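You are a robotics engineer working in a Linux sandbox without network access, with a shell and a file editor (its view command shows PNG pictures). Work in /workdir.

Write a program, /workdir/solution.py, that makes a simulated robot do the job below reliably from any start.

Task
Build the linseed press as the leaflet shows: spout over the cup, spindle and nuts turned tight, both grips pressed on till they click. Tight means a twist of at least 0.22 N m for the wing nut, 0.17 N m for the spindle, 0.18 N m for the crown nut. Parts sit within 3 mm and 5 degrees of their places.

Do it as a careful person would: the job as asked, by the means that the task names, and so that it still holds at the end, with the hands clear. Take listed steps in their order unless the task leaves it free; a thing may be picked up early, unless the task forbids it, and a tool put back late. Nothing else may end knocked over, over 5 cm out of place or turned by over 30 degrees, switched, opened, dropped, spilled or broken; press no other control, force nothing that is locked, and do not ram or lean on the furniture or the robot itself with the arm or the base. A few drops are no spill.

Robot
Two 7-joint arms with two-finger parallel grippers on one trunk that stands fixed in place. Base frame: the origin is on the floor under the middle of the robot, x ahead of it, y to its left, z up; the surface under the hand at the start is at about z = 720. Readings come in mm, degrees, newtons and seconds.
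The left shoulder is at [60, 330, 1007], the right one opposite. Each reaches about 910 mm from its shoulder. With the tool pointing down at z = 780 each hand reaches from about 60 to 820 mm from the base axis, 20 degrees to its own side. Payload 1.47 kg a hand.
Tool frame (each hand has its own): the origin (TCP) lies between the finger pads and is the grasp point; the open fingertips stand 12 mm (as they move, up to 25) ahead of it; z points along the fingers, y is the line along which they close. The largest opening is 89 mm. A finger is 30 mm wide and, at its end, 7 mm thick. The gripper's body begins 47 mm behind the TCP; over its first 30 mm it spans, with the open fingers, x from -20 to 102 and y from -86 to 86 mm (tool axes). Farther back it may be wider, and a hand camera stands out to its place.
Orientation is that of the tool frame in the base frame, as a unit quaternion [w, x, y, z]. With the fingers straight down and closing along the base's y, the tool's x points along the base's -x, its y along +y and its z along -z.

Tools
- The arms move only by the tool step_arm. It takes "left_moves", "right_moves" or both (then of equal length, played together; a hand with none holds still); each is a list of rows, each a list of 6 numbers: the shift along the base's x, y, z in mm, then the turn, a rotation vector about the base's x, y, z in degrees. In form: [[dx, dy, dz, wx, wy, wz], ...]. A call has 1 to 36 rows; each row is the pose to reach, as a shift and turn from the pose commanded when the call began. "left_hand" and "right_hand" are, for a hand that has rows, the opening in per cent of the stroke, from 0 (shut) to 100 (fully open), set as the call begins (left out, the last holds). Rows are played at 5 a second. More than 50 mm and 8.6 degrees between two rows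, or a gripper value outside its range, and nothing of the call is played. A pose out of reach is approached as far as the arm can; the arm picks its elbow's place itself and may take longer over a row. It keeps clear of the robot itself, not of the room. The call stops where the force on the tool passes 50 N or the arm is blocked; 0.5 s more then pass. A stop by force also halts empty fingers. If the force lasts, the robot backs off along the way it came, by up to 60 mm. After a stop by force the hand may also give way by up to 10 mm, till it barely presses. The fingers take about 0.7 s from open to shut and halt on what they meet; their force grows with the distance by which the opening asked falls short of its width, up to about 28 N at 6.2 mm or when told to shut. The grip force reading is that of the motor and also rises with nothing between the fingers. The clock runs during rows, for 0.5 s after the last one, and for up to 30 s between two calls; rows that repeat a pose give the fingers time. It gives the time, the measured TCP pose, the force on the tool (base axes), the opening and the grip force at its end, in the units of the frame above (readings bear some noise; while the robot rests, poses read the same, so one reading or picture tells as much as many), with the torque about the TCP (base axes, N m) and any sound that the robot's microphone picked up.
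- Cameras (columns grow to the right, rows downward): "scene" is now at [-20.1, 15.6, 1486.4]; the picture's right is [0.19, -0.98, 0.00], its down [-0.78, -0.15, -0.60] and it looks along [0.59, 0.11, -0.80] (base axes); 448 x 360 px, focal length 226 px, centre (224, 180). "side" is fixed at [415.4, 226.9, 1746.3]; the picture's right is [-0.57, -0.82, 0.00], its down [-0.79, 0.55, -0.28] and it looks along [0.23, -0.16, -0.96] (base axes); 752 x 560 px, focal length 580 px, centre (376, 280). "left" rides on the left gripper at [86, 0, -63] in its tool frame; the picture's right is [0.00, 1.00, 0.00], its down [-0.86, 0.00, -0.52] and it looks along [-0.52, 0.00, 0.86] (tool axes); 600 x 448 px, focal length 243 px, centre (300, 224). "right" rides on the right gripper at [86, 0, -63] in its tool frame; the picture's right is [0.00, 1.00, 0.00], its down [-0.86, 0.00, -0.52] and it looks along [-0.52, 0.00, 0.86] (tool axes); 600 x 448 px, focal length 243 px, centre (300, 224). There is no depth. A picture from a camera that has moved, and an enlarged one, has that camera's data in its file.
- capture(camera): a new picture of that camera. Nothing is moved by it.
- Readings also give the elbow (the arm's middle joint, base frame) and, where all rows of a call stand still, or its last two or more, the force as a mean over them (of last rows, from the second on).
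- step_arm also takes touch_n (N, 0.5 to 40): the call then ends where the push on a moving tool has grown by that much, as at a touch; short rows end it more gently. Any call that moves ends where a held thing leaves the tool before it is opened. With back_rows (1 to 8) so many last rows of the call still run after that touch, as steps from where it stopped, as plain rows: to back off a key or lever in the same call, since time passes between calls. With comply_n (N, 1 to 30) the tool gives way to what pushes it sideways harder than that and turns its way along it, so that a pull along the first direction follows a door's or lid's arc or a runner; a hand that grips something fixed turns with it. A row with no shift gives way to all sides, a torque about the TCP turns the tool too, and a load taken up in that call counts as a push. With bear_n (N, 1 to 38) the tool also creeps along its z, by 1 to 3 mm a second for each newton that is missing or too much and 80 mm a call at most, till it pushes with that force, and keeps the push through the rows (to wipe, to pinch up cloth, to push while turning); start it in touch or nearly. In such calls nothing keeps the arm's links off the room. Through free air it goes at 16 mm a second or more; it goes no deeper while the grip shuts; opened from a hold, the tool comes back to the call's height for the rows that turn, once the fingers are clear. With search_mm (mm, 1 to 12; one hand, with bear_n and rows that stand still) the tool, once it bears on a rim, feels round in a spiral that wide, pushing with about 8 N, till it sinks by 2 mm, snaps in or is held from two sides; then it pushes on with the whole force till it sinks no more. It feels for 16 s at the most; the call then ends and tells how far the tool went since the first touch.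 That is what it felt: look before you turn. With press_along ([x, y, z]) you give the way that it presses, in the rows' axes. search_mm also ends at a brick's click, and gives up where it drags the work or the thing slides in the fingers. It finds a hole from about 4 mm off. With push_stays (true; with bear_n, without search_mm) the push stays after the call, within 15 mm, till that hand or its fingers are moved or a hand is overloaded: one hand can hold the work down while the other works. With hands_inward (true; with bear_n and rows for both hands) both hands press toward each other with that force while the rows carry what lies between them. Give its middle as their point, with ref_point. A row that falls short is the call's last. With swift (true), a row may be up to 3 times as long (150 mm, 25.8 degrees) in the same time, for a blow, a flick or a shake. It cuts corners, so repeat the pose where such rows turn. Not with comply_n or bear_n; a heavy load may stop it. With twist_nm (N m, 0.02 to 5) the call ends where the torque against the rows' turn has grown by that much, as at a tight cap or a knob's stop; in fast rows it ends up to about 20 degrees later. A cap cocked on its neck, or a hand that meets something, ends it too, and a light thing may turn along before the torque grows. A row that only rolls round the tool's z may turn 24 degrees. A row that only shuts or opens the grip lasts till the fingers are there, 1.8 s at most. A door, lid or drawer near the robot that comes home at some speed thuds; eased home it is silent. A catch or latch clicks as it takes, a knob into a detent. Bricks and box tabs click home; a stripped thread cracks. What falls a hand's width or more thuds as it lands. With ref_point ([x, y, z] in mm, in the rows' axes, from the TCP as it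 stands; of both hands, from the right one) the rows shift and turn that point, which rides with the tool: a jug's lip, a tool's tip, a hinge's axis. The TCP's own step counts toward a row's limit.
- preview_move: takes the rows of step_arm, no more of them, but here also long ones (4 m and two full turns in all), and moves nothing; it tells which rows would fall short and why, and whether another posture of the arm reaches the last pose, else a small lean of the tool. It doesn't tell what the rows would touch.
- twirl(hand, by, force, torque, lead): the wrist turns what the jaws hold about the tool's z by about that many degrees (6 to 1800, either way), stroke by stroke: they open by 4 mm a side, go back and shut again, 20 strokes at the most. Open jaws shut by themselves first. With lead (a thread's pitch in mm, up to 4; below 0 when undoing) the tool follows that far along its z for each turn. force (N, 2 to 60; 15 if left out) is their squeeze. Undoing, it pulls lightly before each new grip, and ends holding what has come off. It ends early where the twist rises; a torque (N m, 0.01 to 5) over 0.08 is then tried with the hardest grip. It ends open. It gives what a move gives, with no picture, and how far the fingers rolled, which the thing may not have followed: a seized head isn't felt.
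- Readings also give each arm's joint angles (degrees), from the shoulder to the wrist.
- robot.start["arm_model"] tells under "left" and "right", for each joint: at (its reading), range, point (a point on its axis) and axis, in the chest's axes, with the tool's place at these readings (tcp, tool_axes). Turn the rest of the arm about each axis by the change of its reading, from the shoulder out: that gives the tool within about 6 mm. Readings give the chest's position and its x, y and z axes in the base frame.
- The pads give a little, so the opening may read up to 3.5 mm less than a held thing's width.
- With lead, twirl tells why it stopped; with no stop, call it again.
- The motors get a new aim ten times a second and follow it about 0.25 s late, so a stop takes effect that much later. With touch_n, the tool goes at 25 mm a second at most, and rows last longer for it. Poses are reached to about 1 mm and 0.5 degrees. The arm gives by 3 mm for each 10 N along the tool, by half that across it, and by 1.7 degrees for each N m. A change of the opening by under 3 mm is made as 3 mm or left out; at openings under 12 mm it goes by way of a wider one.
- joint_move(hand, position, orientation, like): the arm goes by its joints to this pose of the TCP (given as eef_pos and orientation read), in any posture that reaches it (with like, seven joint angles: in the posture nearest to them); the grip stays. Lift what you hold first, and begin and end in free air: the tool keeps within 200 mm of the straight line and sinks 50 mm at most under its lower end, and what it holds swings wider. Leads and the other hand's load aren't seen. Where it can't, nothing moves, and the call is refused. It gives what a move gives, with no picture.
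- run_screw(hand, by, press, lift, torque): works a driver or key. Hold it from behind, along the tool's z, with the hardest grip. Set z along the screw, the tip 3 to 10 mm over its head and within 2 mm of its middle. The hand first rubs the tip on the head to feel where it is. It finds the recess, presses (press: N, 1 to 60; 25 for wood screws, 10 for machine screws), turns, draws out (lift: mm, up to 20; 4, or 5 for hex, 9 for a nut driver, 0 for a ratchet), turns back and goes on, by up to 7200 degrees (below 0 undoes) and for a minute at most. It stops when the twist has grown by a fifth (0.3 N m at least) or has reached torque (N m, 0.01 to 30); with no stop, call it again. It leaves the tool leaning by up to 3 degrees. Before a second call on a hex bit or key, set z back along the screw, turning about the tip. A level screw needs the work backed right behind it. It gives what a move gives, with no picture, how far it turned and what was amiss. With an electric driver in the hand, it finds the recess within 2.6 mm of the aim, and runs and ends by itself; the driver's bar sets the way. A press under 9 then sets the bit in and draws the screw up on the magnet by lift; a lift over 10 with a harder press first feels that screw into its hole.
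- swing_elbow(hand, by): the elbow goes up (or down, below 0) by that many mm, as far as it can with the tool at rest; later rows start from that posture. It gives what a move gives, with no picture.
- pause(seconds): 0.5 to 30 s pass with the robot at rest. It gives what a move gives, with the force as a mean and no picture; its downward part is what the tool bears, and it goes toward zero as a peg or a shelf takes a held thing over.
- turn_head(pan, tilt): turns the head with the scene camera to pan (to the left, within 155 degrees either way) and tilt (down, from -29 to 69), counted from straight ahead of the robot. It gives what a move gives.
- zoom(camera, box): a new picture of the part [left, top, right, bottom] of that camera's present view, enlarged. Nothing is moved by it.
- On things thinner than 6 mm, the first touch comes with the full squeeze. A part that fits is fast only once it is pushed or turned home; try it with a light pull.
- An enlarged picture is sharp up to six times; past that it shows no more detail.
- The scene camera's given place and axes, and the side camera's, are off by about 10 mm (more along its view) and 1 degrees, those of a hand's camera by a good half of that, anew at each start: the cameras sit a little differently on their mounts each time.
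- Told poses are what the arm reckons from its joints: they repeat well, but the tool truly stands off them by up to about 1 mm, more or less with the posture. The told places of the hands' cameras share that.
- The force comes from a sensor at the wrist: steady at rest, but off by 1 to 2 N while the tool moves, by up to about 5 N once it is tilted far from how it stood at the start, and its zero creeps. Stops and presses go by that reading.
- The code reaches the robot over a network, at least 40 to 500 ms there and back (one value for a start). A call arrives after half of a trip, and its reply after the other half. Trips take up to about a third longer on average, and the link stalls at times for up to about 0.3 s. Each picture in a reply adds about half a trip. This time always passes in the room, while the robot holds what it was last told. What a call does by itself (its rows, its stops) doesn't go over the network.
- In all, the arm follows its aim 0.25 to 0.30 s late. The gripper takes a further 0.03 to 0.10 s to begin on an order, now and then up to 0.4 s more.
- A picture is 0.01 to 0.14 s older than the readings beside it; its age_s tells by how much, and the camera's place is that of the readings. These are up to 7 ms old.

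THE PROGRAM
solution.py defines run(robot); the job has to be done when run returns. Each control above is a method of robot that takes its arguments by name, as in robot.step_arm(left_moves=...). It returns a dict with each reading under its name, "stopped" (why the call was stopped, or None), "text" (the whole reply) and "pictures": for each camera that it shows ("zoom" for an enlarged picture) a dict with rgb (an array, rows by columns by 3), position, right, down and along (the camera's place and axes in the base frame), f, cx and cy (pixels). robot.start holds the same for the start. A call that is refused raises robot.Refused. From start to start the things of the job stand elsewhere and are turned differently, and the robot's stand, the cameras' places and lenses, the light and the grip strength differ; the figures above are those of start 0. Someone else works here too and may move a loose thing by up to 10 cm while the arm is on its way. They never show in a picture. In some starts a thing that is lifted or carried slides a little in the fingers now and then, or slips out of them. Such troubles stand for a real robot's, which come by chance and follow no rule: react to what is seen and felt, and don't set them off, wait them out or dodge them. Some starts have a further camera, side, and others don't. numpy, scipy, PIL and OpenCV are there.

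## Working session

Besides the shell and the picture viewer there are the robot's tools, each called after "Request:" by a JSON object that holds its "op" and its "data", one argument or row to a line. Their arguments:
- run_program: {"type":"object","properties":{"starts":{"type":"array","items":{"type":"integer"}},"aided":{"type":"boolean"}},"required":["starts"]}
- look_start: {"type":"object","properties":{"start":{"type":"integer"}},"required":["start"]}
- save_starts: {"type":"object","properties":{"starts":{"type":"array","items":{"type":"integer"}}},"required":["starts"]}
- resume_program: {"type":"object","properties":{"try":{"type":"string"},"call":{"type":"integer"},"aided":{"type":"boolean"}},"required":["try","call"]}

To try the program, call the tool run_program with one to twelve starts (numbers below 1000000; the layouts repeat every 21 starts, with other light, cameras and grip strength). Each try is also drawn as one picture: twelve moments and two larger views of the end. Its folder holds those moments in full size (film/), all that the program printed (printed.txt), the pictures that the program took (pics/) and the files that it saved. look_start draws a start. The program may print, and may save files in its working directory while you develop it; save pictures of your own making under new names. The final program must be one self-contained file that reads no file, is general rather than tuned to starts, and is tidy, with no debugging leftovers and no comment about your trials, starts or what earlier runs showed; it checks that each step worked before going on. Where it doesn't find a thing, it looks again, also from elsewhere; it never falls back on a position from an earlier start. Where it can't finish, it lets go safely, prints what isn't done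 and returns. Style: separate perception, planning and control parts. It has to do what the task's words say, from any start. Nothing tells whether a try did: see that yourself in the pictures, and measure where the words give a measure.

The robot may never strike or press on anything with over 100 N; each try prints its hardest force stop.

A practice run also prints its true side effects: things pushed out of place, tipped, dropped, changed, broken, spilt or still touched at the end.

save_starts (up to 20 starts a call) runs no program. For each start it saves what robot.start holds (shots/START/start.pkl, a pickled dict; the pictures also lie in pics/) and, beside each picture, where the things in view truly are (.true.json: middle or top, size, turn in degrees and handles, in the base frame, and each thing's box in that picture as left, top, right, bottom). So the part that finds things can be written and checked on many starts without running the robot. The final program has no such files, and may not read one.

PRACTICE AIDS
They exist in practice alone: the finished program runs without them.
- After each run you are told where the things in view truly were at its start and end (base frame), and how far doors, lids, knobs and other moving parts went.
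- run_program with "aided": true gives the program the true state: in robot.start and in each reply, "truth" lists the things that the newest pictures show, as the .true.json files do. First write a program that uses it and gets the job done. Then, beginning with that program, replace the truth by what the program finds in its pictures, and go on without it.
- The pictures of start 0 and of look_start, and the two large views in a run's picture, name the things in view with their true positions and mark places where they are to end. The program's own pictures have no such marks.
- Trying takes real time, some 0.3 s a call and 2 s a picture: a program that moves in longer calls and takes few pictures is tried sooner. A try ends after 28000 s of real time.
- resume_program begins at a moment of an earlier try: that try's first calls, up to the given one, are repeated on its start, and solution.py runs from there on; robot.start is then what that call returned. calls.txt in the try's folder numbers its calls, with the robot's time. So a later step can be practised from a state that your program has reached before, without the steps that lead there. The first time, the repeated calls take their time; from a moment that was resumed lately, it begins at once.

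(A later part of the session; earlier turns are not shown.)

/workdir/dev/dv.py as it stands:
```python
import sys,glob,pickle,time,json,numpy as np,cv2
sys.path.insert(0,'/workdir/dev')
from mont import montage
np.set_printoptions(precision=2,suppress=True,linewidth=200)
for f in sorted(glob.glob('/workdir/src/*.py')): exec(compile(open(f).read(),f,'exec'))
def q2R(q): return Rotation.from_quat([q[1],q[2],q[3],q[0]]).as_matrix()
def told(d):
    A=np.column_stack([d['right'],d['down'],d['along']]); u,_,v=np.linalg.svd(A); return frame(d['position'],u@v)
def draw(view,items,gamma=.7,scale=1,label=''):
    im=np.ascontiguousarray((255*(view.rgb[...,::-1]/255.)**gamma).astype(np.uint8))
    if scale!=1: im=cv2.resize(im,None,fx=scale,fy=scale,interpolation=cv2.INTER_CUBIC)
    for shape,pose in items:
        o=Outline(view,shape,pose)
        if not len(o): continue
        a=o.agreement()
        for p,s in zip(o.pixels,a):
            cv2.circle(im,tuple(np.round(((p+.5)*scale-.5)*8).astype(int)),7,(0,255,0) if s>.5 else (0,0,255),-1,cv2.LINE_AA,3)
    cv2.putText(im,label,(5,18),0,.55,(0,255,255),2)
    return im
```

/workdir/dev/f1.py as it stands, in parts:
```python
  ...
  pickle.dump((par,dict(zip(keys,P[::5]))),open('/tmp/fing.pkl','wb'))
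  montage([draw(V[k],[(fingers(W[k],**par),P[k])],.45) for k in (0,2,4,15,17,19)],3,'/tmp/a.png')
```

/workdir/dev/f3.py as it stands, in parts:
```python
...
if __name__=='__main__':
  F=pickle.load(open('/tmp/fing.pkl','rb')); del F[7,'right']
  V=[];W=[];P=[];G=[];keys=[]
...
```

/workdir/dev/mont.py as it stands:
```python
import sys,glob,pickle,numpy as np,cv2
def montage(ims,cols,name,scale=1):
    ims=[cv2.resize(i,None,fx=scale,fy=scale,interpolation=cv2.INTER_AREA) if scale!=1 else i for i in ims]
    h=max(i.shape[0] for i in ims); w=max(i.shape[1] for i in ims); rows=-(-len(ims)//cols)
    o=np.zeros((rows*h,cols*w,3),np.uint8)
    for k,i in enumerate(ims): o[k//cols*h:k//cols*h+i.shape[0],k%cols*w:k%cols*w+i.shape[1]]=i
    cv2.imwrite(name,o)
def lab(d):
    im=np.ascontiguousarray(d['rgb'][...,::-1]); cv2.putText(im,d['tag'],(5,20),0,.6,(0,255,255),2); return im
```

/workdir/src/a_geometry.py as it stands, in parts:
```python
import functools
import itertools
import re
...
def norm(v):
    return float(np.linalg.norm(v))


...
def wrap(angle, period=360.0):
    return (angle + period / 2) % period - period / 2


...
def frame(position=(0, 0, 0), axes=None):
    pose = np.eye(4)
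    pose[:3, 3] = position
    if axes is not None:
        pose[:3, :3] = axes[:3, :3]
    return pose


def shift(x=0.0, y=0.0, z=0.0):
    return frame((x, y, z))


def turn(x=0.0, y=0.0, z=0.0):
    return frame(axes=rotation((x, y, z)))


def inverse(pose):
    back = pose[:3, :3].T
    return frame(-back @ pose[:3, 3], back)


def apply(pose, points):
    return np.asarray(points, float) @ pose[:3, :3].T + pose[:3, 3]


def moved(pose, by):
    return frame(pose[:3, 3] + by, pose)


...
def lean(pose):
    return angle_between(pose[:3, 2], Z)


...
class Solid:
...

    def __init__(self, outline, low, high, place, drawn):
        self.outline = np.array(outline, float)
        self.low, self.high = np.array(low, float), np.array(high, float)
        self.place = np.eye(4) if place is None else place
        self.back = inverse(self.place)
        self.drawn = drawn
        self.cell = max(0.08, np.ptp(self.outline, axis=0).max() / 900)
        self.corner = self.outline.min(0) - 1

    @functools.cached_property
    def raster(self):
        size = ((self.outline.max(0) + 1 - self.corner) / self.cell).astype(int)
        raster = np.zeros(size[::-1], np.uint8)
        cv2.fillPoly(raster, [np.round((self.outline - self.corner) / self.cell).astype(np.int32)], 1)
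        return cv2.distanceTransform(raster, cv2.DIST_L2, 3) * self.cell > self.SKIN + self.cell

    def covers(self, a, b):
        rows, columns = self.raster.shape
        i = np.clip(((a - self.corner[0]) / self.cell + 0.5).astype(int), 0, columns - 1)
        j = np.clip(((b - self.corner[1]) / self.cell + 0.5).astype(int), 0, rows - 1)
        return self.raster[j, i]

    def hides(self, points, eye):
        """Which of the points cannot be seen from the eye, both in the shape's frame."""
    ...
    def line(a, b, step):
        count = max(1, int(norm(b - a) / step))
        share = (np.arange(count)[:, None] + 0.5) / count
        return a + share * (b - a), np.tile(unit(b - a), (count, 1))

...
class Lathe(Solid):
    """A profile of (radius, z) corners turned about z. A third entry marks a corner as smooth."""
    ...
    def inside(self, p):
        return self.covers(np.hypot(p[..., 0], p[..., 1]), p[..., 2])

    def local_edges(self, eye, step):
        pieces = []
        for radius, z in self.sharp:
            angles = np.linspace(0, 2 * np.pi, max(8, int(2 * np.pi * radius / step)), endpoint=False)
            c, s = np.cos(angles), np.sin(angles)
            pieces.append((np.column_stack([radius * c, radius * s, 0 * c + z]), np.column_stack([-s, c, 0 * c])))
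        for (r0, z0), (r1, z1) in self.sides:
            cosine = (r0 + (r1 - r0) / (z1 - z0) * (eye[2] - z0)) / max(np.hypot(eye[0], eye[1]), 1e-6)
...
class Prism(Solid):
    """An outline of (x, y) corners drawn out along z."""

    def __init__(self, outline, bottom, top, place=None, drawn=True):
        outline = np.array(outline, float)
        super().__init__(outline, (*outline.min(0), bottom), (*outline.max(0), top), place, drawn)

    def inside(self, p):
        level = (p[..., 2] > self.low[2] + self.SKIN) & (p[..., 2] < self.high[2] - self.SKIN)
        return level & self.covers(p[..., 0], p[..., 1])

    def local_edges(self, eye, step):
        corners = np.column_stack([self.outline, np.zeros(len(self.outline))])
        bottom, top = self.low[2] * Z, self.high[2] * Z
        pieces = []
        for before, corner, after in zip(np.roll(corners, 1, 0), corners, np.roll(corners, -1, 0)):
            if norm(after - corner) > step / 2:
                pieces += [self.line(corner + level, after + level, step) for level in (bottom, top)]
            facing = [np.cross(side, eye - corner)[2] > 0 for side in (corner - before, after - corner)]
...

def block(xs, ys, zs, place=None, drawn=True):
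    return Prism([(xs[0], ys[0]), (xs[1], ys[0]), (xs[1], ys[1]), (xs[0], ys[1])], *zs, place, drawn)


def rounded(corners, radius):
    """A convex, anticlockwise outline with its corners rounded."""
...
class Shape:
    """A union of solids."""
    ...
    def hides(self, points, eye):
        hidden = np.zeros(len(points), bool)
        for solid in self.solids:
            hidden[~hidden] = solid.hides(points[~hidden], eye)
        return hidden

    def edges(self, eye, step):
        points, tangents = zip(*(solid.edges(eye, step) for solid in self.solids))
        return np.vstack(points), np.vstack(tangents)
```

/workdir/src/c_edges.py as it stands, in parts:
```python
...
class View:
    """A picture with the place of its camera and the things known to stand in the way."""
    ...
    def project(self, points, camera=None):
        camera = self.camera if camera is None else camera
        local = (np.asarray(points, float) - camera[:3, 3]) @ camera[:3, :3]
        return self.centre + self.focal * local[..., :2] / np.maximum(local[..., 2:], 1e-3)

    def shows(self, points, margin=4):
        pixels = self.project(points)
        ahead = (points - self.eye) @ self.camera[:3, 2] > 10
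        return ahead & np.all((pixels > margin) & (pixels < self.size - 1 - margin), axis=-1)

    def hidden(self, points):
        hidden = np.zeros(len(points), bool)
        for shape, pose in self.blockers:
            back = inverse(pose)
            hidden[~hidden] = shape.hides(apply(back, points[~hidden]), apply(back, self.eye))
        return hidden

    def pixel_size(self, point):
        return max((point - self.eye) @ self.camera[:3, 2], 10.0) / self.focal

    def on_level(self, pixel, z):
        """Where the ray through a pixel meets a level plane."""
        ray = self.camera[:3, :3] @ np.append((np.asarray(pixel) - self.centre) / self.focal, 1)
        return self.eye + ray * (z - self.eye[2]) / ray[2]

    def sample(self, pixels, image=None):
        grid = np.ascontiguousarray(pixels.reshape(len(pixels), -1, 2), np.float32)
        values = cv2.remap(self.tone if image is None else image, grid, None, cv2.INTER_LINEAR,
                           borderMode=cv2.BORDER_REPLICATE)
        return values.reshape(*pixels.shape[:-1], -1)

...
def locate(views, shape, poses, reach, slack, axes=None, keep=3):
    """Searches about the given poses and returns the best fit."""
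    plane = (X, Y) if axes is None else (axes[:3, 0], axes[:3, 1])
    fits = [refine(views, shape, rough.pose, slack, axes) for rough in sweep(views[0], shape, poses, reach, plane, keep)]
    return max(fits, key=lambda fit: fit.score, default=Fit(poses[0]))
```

```bash
cd /workdir; python - <<'E'
s=open('src/a_geometry.py').read()
s=s.replace("import functools\n","import copy\nimport functools\n")
s=s.replace("""    def __init__(self, outline, low, high, place, drawn):
        self.outline = np.array(outline, float)
        self.low, self.high = np.array(low, float), np.array(high, float)
        self.place = np.eye(4) if place is None else place
        self.back = inverse(self.place)
        self.drawn = drawn
        self.cell = max(0.08, np.ptp(self.outline, axis=0).max() / 900)
        self.corner = self.outline.min(0) - 1

    @functools.cached_property
    def raster(self):
        size = ((self.outline.max(0) + 1 - self.corner) / self.cell).astype(int)
        raster = np.zeros(size[::-1], np.uint8)
        cv2.fillPoly(raster, [np.round((self.outline - self.corner) / self.cell).astype(np.int32)], 1)
        return cv2.distanceTransform(raster, cv2.DIST_L2, 3) * self.cell > self.SKIN + self.cell
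""","""    def __init__(self, outline, low, high, place, drawn, opaque=True):
        self.outline = np.array(outline, float)
        self.low, self.high = np.array(low, float), np.array(high, float)
        self.place = np.eye(4) if place is None else place
        self.back = inverse(self.place)
        self.drawn, self.opaque = drawn, opaque
        self.cell = max(0.1, np.ptp(self.outline, axis=0).max() / 700)
        self.corner = self.outline.min(0) - 1
        raster = np.zeros(((self.outline.max(0) + 1 - self.corner) / self.cell).astype(int)[::-1], np.uint8)
        cv2.fillPoly(raster, [np.round((self.outline - self.corner) / self.cell).astype(np.int32)], 1)
        self.raster = cv2.distanceTransform(raster, cv2.DIST_L2, 3) * self.cell > self.SKIN + self.cell

    def placed(self, pose):
        other = copy.copy(self)
        other.place = pose @ self.place
        other.back = inverse(other.place)
        return other

    def rim(self, step):
        \"\"\"Evenly spread points on the flat outline.\"\"\"
        return np.vstack([np.linspace(a, b, int(norm(b - a) / step) + 1, endpoint=False)
                          for a, b in zip(self.outline, np.roll(self.outline, -1, 0))])
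""")
s=s.replace("""        return self.covers(np.hypot(p[..., 0], p[..., 1]), p[..., 2])
""","""        return self.covers(np.hypot(p[..., 0], p[..., 1]), p[..., 2])

    def surface(self, step):
        rings = []
        for radius, z in self.rim(step):
            angles = np.linspace(0, 2 * np.pi, int(2 * np.pi * max(radius, 0) / step) + 1, endpoint=False)
            rings.append(np.column_stack([radius * np.cos(angles), radius * np.sin(angles), 0 * angles + z]))
        return apply(self.place, np.vstack(rings))
""")
s=s.replace("""    def __init__(self, outline, bottom, top, place=None, drawn=True):
        outline = np.array(outline, float)
        super().__init__(outline, (*outline.min(0), bottom), (*outline.max(0), top), place, drawn)
""","""    def __init__(self, outline, bottom, top, place=None, drawn=True, opaque=True):
        outline = np.array(outline, float)
        super().__init__(outline, (*outline.min(0), bottom), (*outline.max(0), top), place, drawn, opaque)
""")
s=s.replace("""        return level & self.covers(p[..., 0], p[..., 1])
""","""        return level & self.covers(p[..., 0], p[..., 1])

    def surface(self, step):
        cap = np.mgrid[self.low[0]:self.high[0]:step, self.low[1]:self.high[1]:step].reshape(2, -1).T
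        cap, rim = cap[self.covers(*cap.T)], self.rim(step)
        levels = np.linspace(self.low[2], self.high[2], int((self.high[2] - self.low[2]) / step) + 2)
        layers = [(rim, z) for z in levels] + [(cap, levels[0]), (cap, levels[-1])]
        return apply(self.place, np.vstack([np.column_stack([flat, np.full(len(flat), z)]) for flat, z in layers]))
""")
s=s.replace("""def block(xs, ys, zs, place=None, drawn=True):
    return Prism([(xs[0], ys[0]), (xs[1], ys[0]), (xs[1], ys[1]), (xs[0], ys[1])], *zs, place, drawn)""","""def block(xs, ys, zs, place=None, **looks):
    return Prism([(xs[0], ys[0]), (xs[1], ys[0]), (xs[1], ys[1]), (xs[0], ys[1])], *zs, place, **looks)""")
s=s.replace("""        for solid in self.solids:
            hidden[~hidden] = solid.hides(points[~hidden], eye)
        return hidden
""","""        for solid in self.solids:
            if solid.opaque:
                hidden[~hidden] = solid.hides(points[~hidden], eye)
        return hidden

    @functools.cached_property
    def surface(self):
        return np.vstack([solid.surface(1.2) for solid in self.solids]).astype(np.float32)

    def placed(self, pose):
        return [solid.placed(pose) for solid in self.solids]
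""")
open('src/a_geometry.py','w').write(s)
E
cat > src/b_parts.py <<'E'


# =============================================================================
# The kit and the hand: shapes in their own frames, z up as the leaflet draws them
# =============================================================================

TABLE = 720.0
ROD_X, ROD_TOP, SEAT_Y = 68.0, 182.0, -79.0
PIN_X, PIN_TOP = 52.0, 28.0
RACK_PEG_X, RACK_TOP = 60.0, 12.0


class Hold:
    """Where the fingers may close on a part: along a span of a line that runs with its z.

    turns lists the ways that the fingers may close, counted from the part's y; None allows all.
    """

    def __init__(self, width, span, x=0.0, turns=None, cost=0.0):
        self.width, self.span, self.x, self.cost = width, span, x, cost
        self.turns = range(0, 360, 15) if turns is None else [a + half for a in turns for half in (0, 180)]


class Kind:
    """A sort of part.

    period: after how many degrees about z it looks the same again, 0 if it is round.
    rests: the turns about x that it can lie in; the first `usual` of them are those of a kit laid out.
    """

    def __init__(self, name, solids, colour, count=1, period=0, holds=(), rests=(0,), usual=1):
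        self.name, self.colour, self.count, self.period, self.holds = name, colour, count, period, holds
        self.shape = Shape(*solids)
        self.rests, self.usual = rests, usual

    def resting(self, x, y, angle, rest=0):
        """The pose on the table with the part's middle over x, y."""
        pose = turn(z=angle) @ turn(x=rest)
        middle = apply(pose, self.shape.middle)
        return moved(pose, (x - middle[0], y - middle[1], TABLE - self.depth(rest)))

    @functools.cache
    def depth(self, rest):
        return float(apply(turn(x=rest), self.shape.surface)[:, 2].min())

    def headings(self, rest, step):
        """The turns about the vertical that look different in that rest."""
        period = self.period if rest % 180 == 0 else 360
        return np.arange(0, period, step) if period else [0]


def both_ends(make):
    return [make(turn(z=angle)) for angle in (0, 180)]


BASE = Kind("base", [
    Prism(rounded([(-97.8, 57.8), (-97.8, -29.8), (-49.7, -107.8), (49.7, -107.8), (97.8, -29.8), (97.8, 57.8)], 15),
          1.5, 13.7),
    *both_ends(lambda end: Lathe([(0, 12), (3.9, 12, 0), (3.9, 180), (3, ROD_TOP), (0, ROD_TOP)], end @ shift(ROD_X))),
    Lathe([(0, 12), (18, 12, 0), (18, 46, 0), (48, 46, 0), (48, 51.7), (0, 51.7)]),
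    Lathe([(22.2, 14), (25.3, 14, 0), (25.3, 18.4), (23.8, 18.4), (22.2, 17, 0)], shift(y=SEAT_Y)),
    *[block((42.6, 46.5), (-6, 6), (51, 57.5), turn(z=angle), drawn=False) for angle in (90, 20, 160, -38, -142)],
    *[block(xs, (-48, -43), (51, 57.5), drawn=False) for xs in ((-15, -10.5), (10.5, 15))],
], "green", period=360)

RACK = Kind("rack", [
    block((-85, 85), (-28, 28), (0, 11)),
    Lathe([(6.6, 11, 0), (11.9, 11, 0), (11.9, 40.5), (6.6, 40.5)]),
], "wood", period=180)

CUP = Kind("cup", [
    Lathe([(0, 0), (19, 0), (21, 2), (21, 31.9), (19.4, 33), (17.9, 31.9), (17.9, 3, 0), (0, 3)]),
], "steel", holds=[Hold(42, (3, 31))], rests=(0, 90, 180))

PAN = Kind("pan", [
    Lathe([(0, 0), (42, 0), (42, 17.1), (39, 17.1), (39, 3), (5, 3), (5, 8.7), (3.5, 11.2), (0, 11.2)]),
    *[block(xs, (-65.8, -41), (0, 17.1)) for xs in ((-9.6, -6.9), (6.9, 9.6))],
    block((-9.6, 9.6), (-65.8, -41), (0, 3), drawn=False),
], "steel", period=360, holds=[Hold(84, (1, 17), turns=range(45, 136, 15))], rests=(0, 180))

PLATE = Kind("plate", [
    Lathe([(5.5, 0), (21.6, 0), (21.6, 10.4), (20.1, 12), (18.3, 12), (17.3, 11, 0), (16.4, 12), (12.4, 12),
           (11.4, 11, 0), (10.4, 12), (5.5, 12)]),
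], "brass", holds=[Hold(43.2, (0.5, 10.4))], rests=(0, 180))

RING = Kind("ring", [
    Lathe([(22.2, 4.7), (25.6, 4.7, 0), (25.6, 0), (29.2, 0), (29.2, 17.1), (28.5, 17.9), (25.2, 17.9), (25.2, 20.8),
           (24.2, 21.8), (23.2, 21.8), (22.2, 20.8)]),
], "steel", count=3, holds=[Hold(58.4, (0.5, 17))], rests=(0, 180, 90))

PUCK = Kind("puck", [
    Lathe([(0, 0), (19.5, 0, 0), (21, 1.5), (21, 22), (19, 24), (0, 24)]),
], "wood", holds=[Hold(42, (2, 22))], rests=(0, 90))

PISTON = Kind("piston", [
    Lathe([(0, 0), (20.3, 0, 0), (21.7, 1.5), (21.7, 19), (20.7, 20), (12, 20, 0), (12, 35), (11, 36, 0), (0, 36)]),
], "green", holds=[Hold(24, (21, 35)), Hold(43.4, (2, 19), cost=2)], rests=(0, 90, 180, 122))

PILLAR = Kind("pillar", [
    Lathe([(4.55, 1.5), (6.1, 0), (10, 0), (10, 125), (6.1, 125), (4.55, 123.5)]),
], "steel", count=2, holds=[Hold(20, (95, 124)), Hold(20, (65, 95), cost=2)], rests=(90, 0), usual=0)

CROSSHEAD = Kind("crosshead", [
    *both_ends(lambda end: Lathe([(4.7, 0), (14, 0), (14, 17.6), (4.7, 17.6)], end @ shift(ROD_X))),
    *both_ends(lambda end: Prism([(14, 0), (58, 0), (58, 14.5), (14, 20.5)], -9, 9, end @ turn(x=90))),
    Lathe([(6.5, 0), (17, 0), (17, 23.6), (8, 23.6), (6.5, 22.2)]),
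], "green", period=180, rests=(0, 90, -90, 180),
    holds=[Hold(34, (1, 23), turns=(-15, 0, 15)),
           *[Hold(18, (1, 16), x, turns=(0,), cost=6) for x in (-36, 36)],
           *[Hold(28, (1, 17), x, turns=(-30, -15, 0, 15, 30), cost=12) for x in (-ROD_X, ROD_X)]])

WASHER = Kind("washer", [
    Lathe([(4.55, 1.05), (5.55, 0), (12, 0), (12, 6), (5.55, 6), (4.55, 4.95)]),
], "steel", count=2, holds=[Hold(24, (0, 6))])

WING_NUT = Kind("wing nut", [
    Lathe([(4.3, 0), (9.1, 0), (9.1, 11.6), (4.3, 11.6)]),
    *both_ends(lambda end: Prism([(8, 0.6), (9.3, 0.6), (19.7, 12.8), (19.1, 19.1), (14.2, 19.8), (7.9, 11.6)],
                                 -1.7, 1.7, end @ turn(x=90))),
], "brass", count=2, period=180, holds=[Hold(18.2, (0, 11.5), turns=(0,))], rests=(0, 180, 125, -125))

SPINDLE_BODY = Lathe([(0, 0), (3, 0), (4.8, 3.1, 0), (4.8, 23, 0), (5.85, 23), (5.85, 53, 0), (12.8, 53, 0), (13.9, 54.1),
                      (13.9, 66.1), (12.8, 67.2, 0), (2.9, 67.2, 0), (2.9, 90.2), (1.7, 91.5, 0), (0, 91.5)])
SPINDLE = Kind("spindle", [
    SPINDLE_BODY, Lathe([(0, 67), (6, 67, 0), (6, 78.8, 0), (0, 78.8)], drawn=False),
], "steel", holds=[Hold(27.8, (54, 66)), Hold(11.7, (25, 51), cost=5)], rests=(80, 114))
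SPINDLE_WITH_DRIVE = Shape(SPINDLE_BODY, block((-5.9, 5.9), (-3.9, 3.9), (67.2, 78.6)))

BAR = Kind("bar", [
    *both_ends(lambda end: Lathe([(0, 0), (12, 0), (12, 11), (4, 11, 0), (4, 26.3), (3, PIN_TOP), (0, PIN_TOP)],
                                 end @ shift(PIN_X))),
    *both_ends(lambda end: Prism([(12, -8.45), (44, -6.3), (44, 6.3), (12, 8.45)], 0, 11.9, end)),
    block((-13.3, 13.3), (-11.4, 11.4), (0, 11.9)),
    block((-6.45, 6.45), (-4.5, 4.5), (6, 11.9), opaque=False),
], "green", period=180, rests=(0, 90, -90, 180),
    holds=[Hold(22.8, (0.5, 11.5), turns=(0,)), *[Hold(8, (13, 26), x, cost=12) for x in (-PIN_X, PIN_X)]])

CROWN = Kind("crown nut", [
    Lathe([(3.2, 10), (3.2, 0), (13.4, 0), (13.4, 15.3), (11, 18, 0), (6, 20.3, 0), (0, 21)]),
], "brass", holds=[Hold(26.8, (0.5, 15))], rests=(0, 90, 180))

GRIP = Kind("grip", [
    Lathe([(0, 17), (4.2, 17, 0), (4.2, 1.2), (5.5, 0), (9.5, 0), (11.5, 18), (11.5, 28, 0), (9, 33), (0, 33)]),
], "wood", count=2, holds=[Hold(23, (17, 29))], rests=(90, 83.7, 0, 180), usual=2)

KINDS = [BASE, RACK, CROSSHEAD, BAR, PISTON, PLATE, CROWN, WING_NUT, PUCK, GRIP, PAN, RING, CUP, SPINDLE, WASHER, PILLAR]

STROKE = 88.8
CAMERA_MOUNT = frame((86, 0, -63), np.array([[0, 1, 0], [-0.85618, 0, -0.51668], [-0.51668, 0, 0.85618]]).T)
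PAD_HALF, PAD_SETBACK, PAD_LENGTH = 14.65, 1.55, 37.4


def fingertip(opening):
    """How far the fingertips stand ahead of the TCP."""
    return np.sqrt(55 ** 2 - (opening / 2 - 9) ** 2) - 30.45


FINGER = Shape(
    Prism(rounded([(-PAD_HALF, -38.95), (PAD_HALF, -38.95), (PAD_HALF, -PAD_SETBACK), (-PAD_HALF, -PAD_SETBACK)], 3),
          -2.1, -0.06),
    Prism([(-15.8, -40.1), (15.8, -40.1)] + rounded([(-15.8, -40), (15.8, -40), (15.8, 0), (-15.8, 0)], 4.2)[10:],
          -7.07, -2.1),
    block((-7.7, 7.7), (-40, -11.55), (-14.04, -7.07)),
    block((-12, 12), (-62, -33), (-28, -7.5), drawn=False),
    block((-8, 8), (-56, -40.6), (-25, -3), drawn=False),
)


def finger_shape(opening):
    """Both fingers in the tool frame."""
    return Shape(*[solid for side in (0, 180)
                   for solid in FINGER.placed(turn(z=side) @ shift(0, opening / 2, fingertip(opening)) @ turn(x=90))])
E
cat > dev/sv.py <<'E'
exec(open('/workdir/dev/dv.py').read())
FP=pickle.load(open('/workdir/dev/fing2.pkl','rb'))[1]; FP.update({k:v for k,v in pickle.load(open('/tmp/fing.pkl','rb')).items() if k not in FP})
def tool(d): h=d['cam']; return frame(d['state'][h+'_eef_pos'],q2R(d['state'][h+'_orientation']))
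def survey(s):
    L=pickle.load(open(f'/workdir/runs/011_start{s}/log.pkl','rb')); out=[]
    for d in L:
        if d['tag'][:4] in('tile','full'):
            v=View(d,tool(d)@shift(0,0,.4)@inverse(FP[s,d['cam']])@CAMERA_MOUNT,[(finger_shape(88.8),tool(d))]); v.tag=d['tag']; out.append(v)
    return out
NAMES={'press base':BASE,'catch cup':CUP,'drip pan':PAN,'drain plate':PLATE,'cage ring':RING,'linseed puck':PUCK,'press piston':PISTON,'pillar':PILLAR,'crosshead':CROSSHEAD,'thick washer':WASHER,'wing nut':WING_NUT,'turning bar':BAR}
def truth(s):
    tr={}
    for f in glob.glob(f'/workdir/shots/{s%21}/pics/*.true.json'):
        j=json.load(open(f)); j=j if isinstance(j,list) else j['things']
        for t in j: tr[t['name'],tuple(t['centre'])]=t
    o=[]
    for (n,c),t in tr.items():
        k=NAMES[n]; p=k.resting(c[0],c[1],t.get('yaw',0))
        if k is PILLAR: p=moved(p,12*Z)
        o.append((k,p))
    return o
E
cp /tmp/fing.pkl dev/; sed -i "s#/tmp/fing.pkl#/workdir/dev/fing.pkl#" dev/sv.py
cat > /tmp/a.py <<'E'
exec(open('/workdir/dev/sv.py').read())
im=np.full((900,900,3),255,np.uint8); ims=[]
for s in (0,1,2,3,4,5,6,11,12):
    V=[v for v in survey(s) if v.tag[0]=='t']; row=[]
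    tb=[]
    for v in V:
        c=cv2.GaussianBlur(v.rgb.astype(np.float32),(0,0),1.5)+4; ab=np.log(c[...,[0,2]]/c[...,1:2]); v.ab=ab
        m=(ab[...,1]-ab[...,0]>.12)&(c[...,1]>50); tb.append(np.median(ab[m],0))
    t=np.median(tb,0); print(s,'table',t,'spread',np.ptp(tb,axis=0),'noise',round(V[0].noise,3))
    for v in V[:16:5]:
        d=v.ab-t; ims.append(np.clip(np.dstack([128+300*d[...,1],128+0*d[...,0],128+300*d[...,0]]),0,255).astype(np.uint8))
    for k,p in truth(s):
        col={'green':(0,160,0),'brass':(0,200,255),'wood':(30,60,140),'steel':(255,0,0)}[k.colour]
        P=apply(p,k.shape.surface[::40])
        for v in V:
            ok=v.shows(P)
            if ok.mean()>.9:
                d=v.sample(v.project(P[ok])[:,None],v.ab)[:,0]-t
                for q in d[::max(1,len(d)//12)]: cv2.circle(im,(int(350+q[0]*300),int(150-q[1]*300)),1,col,-1)
for a in np.arange(-1,2,.25): cv2.putText(im,f'{a}',(int(350+a*300),10),0,.35,0); cv2.line(im,(int(350+a*300),0),(int(350+a*300),900),(220,220,220))
for b in np.arange(-2.5,.5,.25): cv2.putText(im,f'{b}',(0,int(150-b*300)),0,.35,0); cv2.line(im,(0,int(150-b*300)),(900,int(150-b*300)),(220,220,220))
montage(ims[4:28:2]+ims[1:2]*0,3,'/tmp/b.png',.5); b=cv2.imread('/tmp/b.png'); montage([im,b],2,'/tmp/a.png')
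E
python /tmp/a.py
```

```text
0 table [-0.19  0.15] spread [0.07 0.04] noise 0.018
1 table [-0.17  0.1 ] spread [0.05 0.03] noise 0.028
2 table [-0.19  0.14] spread [0.07 0.07] noise 0.013
3 table [-0.2   0.16] spread [0.03 0.02] noise 0.024
4 table [-0.18  0.11] spread [0.07 0.06] noise 0.023
5 table [-0.19  0.19] spread [0.07 0.04] noise 0.019
6 table [-0.15  0.11] spread [0.05 0.03] noise 0.024
11 table [-0.16  0.12] spread [0.04 0.03] noise 0.017
12 table [-0.15  0.14] spread [0.08 0.07] noise 0.023
```

View /tmp/a.png

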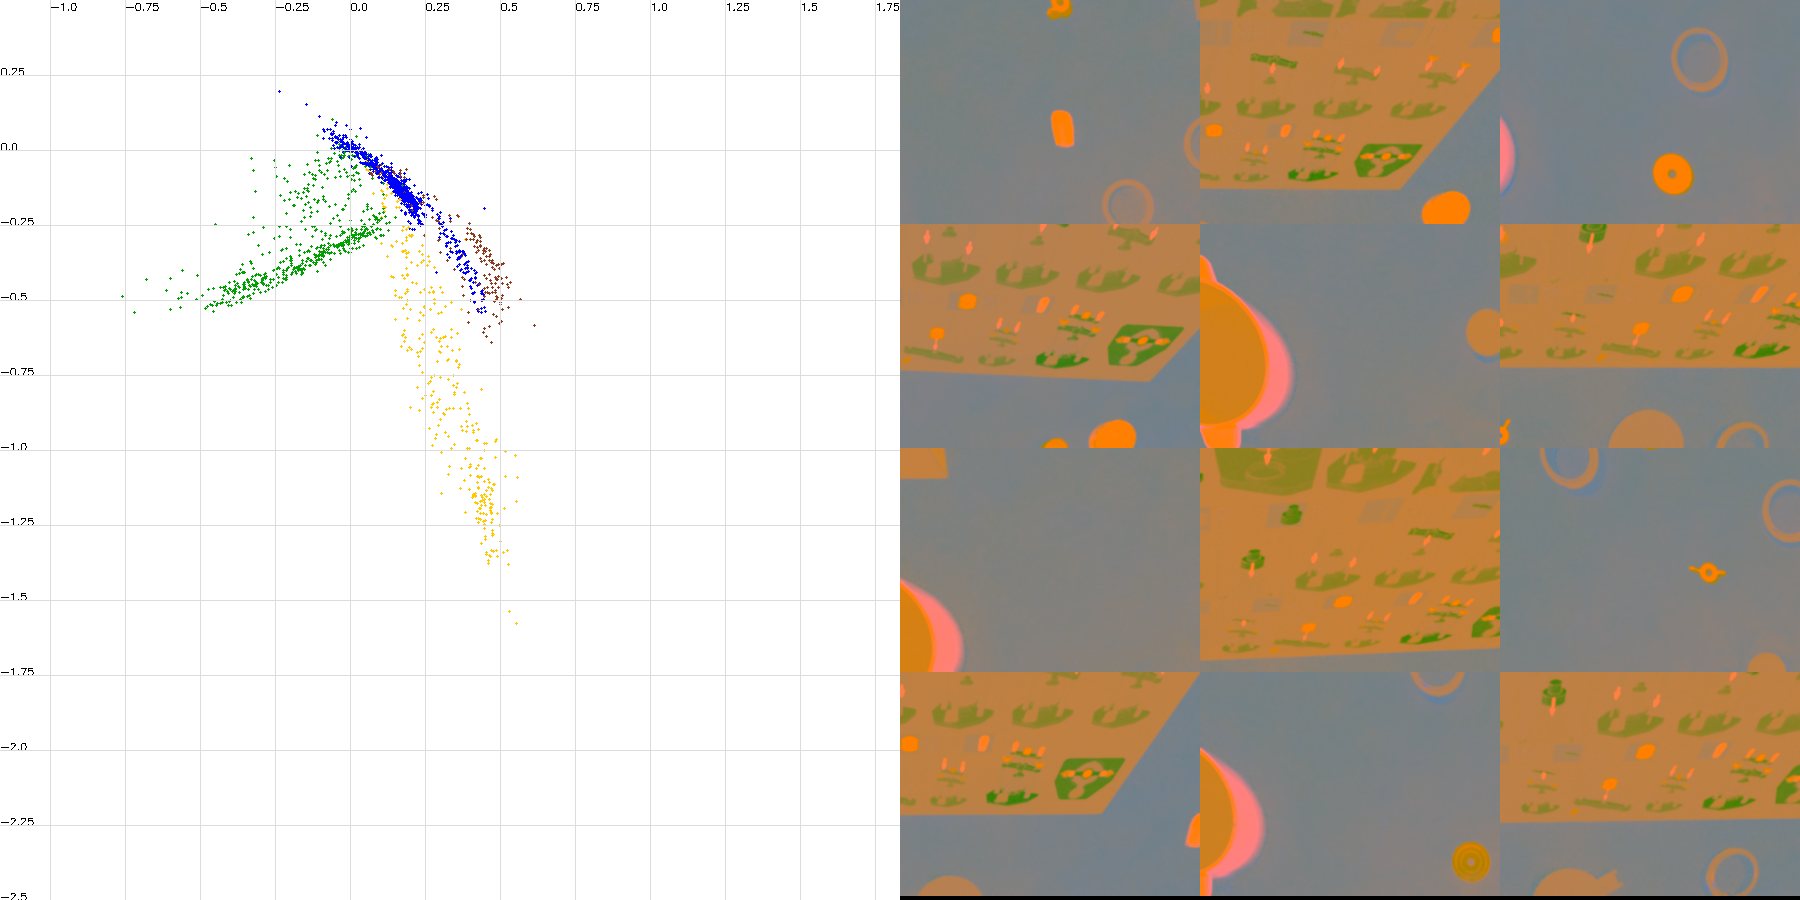

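```bash
cd /workdir; cat > src/d_detect.py <<'E'


# =============================================================================
# Perception: finding parts on the table
# =============================================================================

COLOURS = ("table", "steel", "green", "brass", "wood", "other", "unseen")
PLAN_CELL = 2.0  # mm, the grain of the views from straight above in which parts are sought


def silhouette(view, shape, pose, grow=1.5):
    """The pixels that a shape covers, grown by some mm."""
    mask = np.zeros(view.size[::-1], np.uint8)
    points = apply(pose, shape.surface)
    points = points[view.shows(points, margin=0)]
    if len(points):
        columns, rows = np.round(view.project(points)).astype(int).T
        mask[rows, columns] = 1
        size = 2 * int(min(np.ceil(grow / view.pixel_size(points.mean(0))), 25)) + 1
        mask = cv2.dilate(mask, cv2.getStructuringElement(cv2.MORPH_ELLIPSE, (size, size)))
    return mask > 0


def colours(view):
    """Labels each pixel by its hue against that of the blue table, which shadows leave alone."""
    smooth = cv2.GaussianBlur(view.rgb.astype(np.float32), (0, 0), 1.3) + 4
    red, blue = np.log(smooth[..., 0] / smooth[..., 1]), np.log(smooth[..., 2] / smooth[..., 1])
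    bluish = (blue - red > 0.15) & (blue > 0.02) & (smooth[..., 1] > 45)
    table = (np.median(red[bluish]), np.median(blue[bluish])) if bluish.mean() > 0.12 else (-0.18, 0.14)
    red, blue = red - table[0], blue - table[1]
    labels = np.select(
        [red > 0.85,
         (red + blue < -0.14) & (red < 0.11),
         (blue < -0.34) & (blue < -0.12 - 1.45 * red),
         red > 0.31,
         red - blue > 0.15],
        [COLOURS.index(name) for name in ("other", "green", "brass", "wood", "steel")], 0).astype(np.uint8)
    for shape, pose in view.blockers:
        labels[silhouette(view, shape, pose)] = COLOURS.index("unseen")
    return labels


def from_above(view, labels, z, low, high, cell=PLAN_CELL):
    """The labels as they would lie on a level plane, indexed by x and y from the low corner."""
    camera = np.array([[view.focal, 0, view.centre[0]], [0, view.focal, view.centre[1]], [0, 0, 1]]) @ view.camera[:3, :3].T
    mapping = camera @ np.column_stack([cell * Y, cell * X, np.array([low[0], low[1], z]) - view.eye])
    rows, columns = (np.subtract(high, low) / cell).astype(int)
    return cv2.warpPerspective(labels, mapping, (columns, rows), flags=cv2.WARP_INVERSE_MAP | cv2.INTER_NEAREST,
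                               borderValue=COLOURS.index("unseen"))


@functools.cache
def stencil(kind, rest, angle):
    """A part seen from above: weights that add to 1 on it and to -1 round it, and its mean height."""
    points = apply(kind.resting(0, 0, angle, rest), kind.shape.surface)
    half = int(np.abs(points[:, :2]).max() / PLAN_CELL) + 7
    tops = np.zeros((2 * half + 1, 2 * half + 1), np.float32)
    np.maximum.at(tops, tuple(np.round(points[:, :2] / PLAN_CELL).astype(int).T + half), points[:, 2])
    body = (tops > 0).astype(np.uint8)
    away = cv2.distanceTransform(1 - body, cv2.DIST_L2, 3) * PLAN_CELL
    around = (away > 3) & (away < 11)
    return (body / body.sum() - around / around.sum()).astype(np.float32), float(np.median(tops[tops > 0]))


def proposals(view, labels, kind, rests, low, high):
    """Poses at which a patch of the part's colour has about its size and form."""
    found = []
    for rest in rests:
        angles = kind.headings(rest, 10 if np.ptp(kind.shape.corners, axis=0).max() > 70 else 20)
        z = stencil(kind, rest, angles[0])[1]
        own = (from_above(view, labels, z, low, high) == COLOURS.index(kind.colour)).astype(np.float32)
        if own.sum() < 10:
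            continue
        answers = np.array([cv2.filter2D(own, -1, stencil(kind, rest, angle)[0], borderType=cv2.BORDER_CONSTANT)
                            for angle in angles])
        best = answers.max(0)
        for i, j in zip(*np.nonzero((best >= cv2.dilate(best, np.ones((11, 11)))) & (best > 0.3))):
            x, y = low[0] + PLAN_CELL * i, low[1] + PLAN_CELL * j
            order = np.argsort(-answers[:, i, j])
            likely = [k for k in order[:6] if answers[k, i, j] > best[i, j] - 0.15]
            found.append((float(best[i, j]), [kind.resting(x, y, angles[k], rest) for k in likely]))
    return sorted(found, key=lambda entry: -entry[0])


def on_table_slack(kind, pose, height=1.5):
    """The ways in which a resting part can be off its guessed pose."""
    turning = kind.period or 10 < lean(pose) < 170
    return 4, 4, height, 0, 0, 8 * bool(turning)


class Thing:
    """A part or fixture, and where it was last seen."""

    def __init__(self, kind, pose, score=1.0):
        self.kind, self.pose, self.score = kind, pose, score

    @property
    def middle(self):
        return apply(self.pose, self.kind.shape.middle)

    def overlaps(self, other):
        """Whether the two would share much of their ground."""
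        cells = [{tuple(cell) for cell in np.unique(apply(t.pose, t.kind.shape.surface[::3])[:, :2] // 4, axis=0)}
                 for t in (self, other) if norm(self.middle - other.middle) < 200]
        return bool(cells) and len(cells[0] & cells[1]) > 0.3 * min(map(len, cells))


def sight(view, kinds, low, high, tumbled=False, most=3):
    """What could be parts of these kinds in one view, within the given corners of the table."""
    labels = colours(view)
    seen = np.array([view.on_level(corner, TABLE) for corner in itertools.product(*zip((0, 0), view.size))])
    if np.all((seen - view.eye) @ view.camera[:3, 2] > 0):
        low, high = np.maximum(low, seen.min(0)[:2]), np.minimum(high, seen.max(0)[:2])
    if np.any(np.subtract(high, low) < 30):
        return []
    things = []
    for kind in kinds:
        rests = kind.rests if tumbled else kind.rests[:kind.usual]
        for match, poses in proposals(view, labels, kind, rests, low, high)[:(most + kind.count) * (1 + tumbled)]:
            fit = locate([view], kind.shape, poses, 10, on_table_slack(kind, poses[0]), keep=2)
            whole = view.shows(apply(fit.pose, kind.shape.surface[::50])).mean()
            things.append(Thing(kind, fit.pose, (fit.score + 0.6 * match) / 1.6 * min(1, 0.4 + 0.7 * whole)))
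            things[-1].d = (fit.score, match, whole)
    return things
E
cat > /tmp/a.py <<'E'
exec(open('/workdir/dev/sv.py').read())
R={}
for s in (0,1,2,3,4,5,6,11,12):
    t0=time.time(); c=[]
    for v in survey(s):
        c+=sight(v,[BASE,RACK] if v.tag[0]=='f' else KINDS[2:],(150,-650),(1050,650))
    tr=truth(s); line=[]
    for k in KINDS[:-1]:
        cs=sorted([t for t in c if t.kind is k],key=lambda t:-t.score); cl=[]
        for t in cs:
            if all(norm(t.middle-u.middle)>15 for u in cl): cl.append(t)
        o=''
        for t in cl[:k.count+1]:
            m=min([(norm((t.middle-apply(p,k.shape.middle))[:2]),abs(wrap(yaw(t.pose)-yaw(p),k.period)) if k.period else 0) for kk,p in tr if kk is k],default=(-1,0))
            o+=f" {t.score:.2f}"+('' if m[0]<0 else '*' if m[0]<3 and m[1]<5 else '~' if m[0]<15 else 'x')
        line.append(k.name[:5]+o)
    R[s]=[(t.kind.name,t.pose,t.score,t.d) for t in c]
    print(s,round(time.time()-t0),len(c),'|'.join(line))
pickle.dump(R,open('/tmp/cand.pkl','wb'))
E
python /tmp/a.py
```

```text
0 16 428 base 0.88* 0.49x|rack 0.83 0.56|cross 0.75* 0.47x|bar 0.84* 0.52x|pisto 0.85* 0.51x|plate 0.94* 0.38x|crown 0.94 0.67|wing  0.86* 0.84x 0.69x|puck 0.62* 0.50x|grip 0.82 0.81 0.76|pan 0.87* 0.77x|ring 0.72* 0.54* 0.46* 0.38x|cup 0.84* 0.54x|spind 0.68 0.59|washe 0.89* 0.66* 0.62x
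1 14 430 base 0.89* 0.52x|rack 0.80 0.57|cross 0.86* 0.44x|bar 0.82* 0.51x|pisto 0.69* 0.51x|plate 0.93*|crown 0.65 0.49|wing  0.79x 0.75* 0.60x|puck 0.76* 0.45x|grip 0.89 0.85 0.76|pan 0.58* 0.54x|ring 0.77* 0.64* 0.55* 0.34x|cup 0.83* 0.47x|spind 0.63 0.57|washe 0.88* 0.87* 0.60x
2 15 449 base 0.89* 0.58x|rack 0.80 0.57|cross 0.50* 0.45x|bar 0.58* 0.45x|pisto 0.88* 0.52x|plate 0.93* 0.26x|crown 0.74 0.67|wing  0.84* 0.64x 0.60x|puck 0.60* 0.48x|grip 0.91 0.89 0.74|pan 0.92* 0.82x|ring 0.80* 0.79~ 0.54* 0.38x|cup 0.84* 0.57x|spind 0.64 0.56|washe 0.88* 0.86* 0.62x
3 14 408 base 0.88* 0.43x|rack 0.82 0.55|cross 0.81* 0.45x|bar 0.81* 0.49x|pisto 0.84* 0.48x|plate 0.92*|crown 0.87 0.66|wing  0.62x 0.61x 0.60x|puck 0.73* 0.48x|grip 0.81 0.78 0.72|pan 0.61* 0.45x|ring 0.79* 0.72* 0.47* 0.36x|cup 0.68* 0.59x|spind 0.60 0.55|washe 0.86* 0.66* 0.65x
4 14 439 base 0.89* 0.49x|rack 0.78 0.57|cross 0.66* 0.44x|bar 0.50x 0.46x|pisto 0.82* 0.51x|plate 0.88* 0.32x|crown 0.91 0.64|wing  0.80x 0.64* 0.62x|puck 0.79* 0.52x|grip 0.85 0.80 0.71|pan 0.84* 0.75x|ring 0.80* 0.79* 0.52* 0.35x|cup 0.80* 0.51x|spind 0.69 0.64|washe 0.88* 0.86* 0.64x
5 14 415 base 0.89* 0.55x|rack 0.80 0.57|cross 0.76* 0.43x|bar 0.56* 0.52x|pisto 0.86* 0.48x|plate 0.90* 0.35x|crown 0.95 0.61|wing  0.86x 0.63x 0.56x|puck 0.88* 0.50x|grip 0.82 0.76 0.74|pan 0.75* 0.66x|ring 0.74* 0.54* 0.51* 0.37x|cup 0.56x 0.52x|spind 0.53 0.52|washe 0.85* 0.64* 0.59x
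6 17 463 base 0.89* 0.37x|rack 0.91 0.61|cross 0.53* 0.42x|bar 0.62* 0.46x|pisto 0.87* 0.46x|plate 0.86* 0.32x|crown 0.90 0.70|wing  0.86* 0.84x 0.59x|puck 0.86* 0.50x|grip 0.84 0.79 0.71|pan 0.59~ 0.57x|ring 0.76* 0.75* 0.68* 0.37x|cup 0.79* 0.56x|spind 0.55 0.53|washe 0.87* 0.85* 0.61x
11 16 425 base 0.88* 0.53x|rack 0.80 0.66|cross 0.65* 0.45x|bar 0.81* 0.47x|pisto 0.62* 0.55x|plate 0.90*|crown 0.89 0.67|wing  0.86* 0.82x 0.62x|puck 0.87* 0.52x|grip 0.85 0.83 0.72|pan 0.87* 0.51x|ring 0.78* 0.57* 0.54* 0.40x|cup 0.66* 0.48x|spind 0.63 0.57|washe 0.88* 0.87* 0.64x
12 18 471 base 0.83* 0.57x|rack 0.80 0.54|cross 0.85* 0.45x|bar 0.82* 0.51x|pisto 0.85* 0.54x|plate 0.85* 0.40x|crown 0.63 0.56|wing  0.85* 0.83x 0.61x|puck 0.81* 0.54x|grip 0.83 0.80 0.72|pan 0.87* 0.78x|ring 0.76* 0.67* 0.39x 0.37*|cup 0.58* 0.52x|spind 0.64 0.56|washe 0.88* 0.64* 0.61x
```

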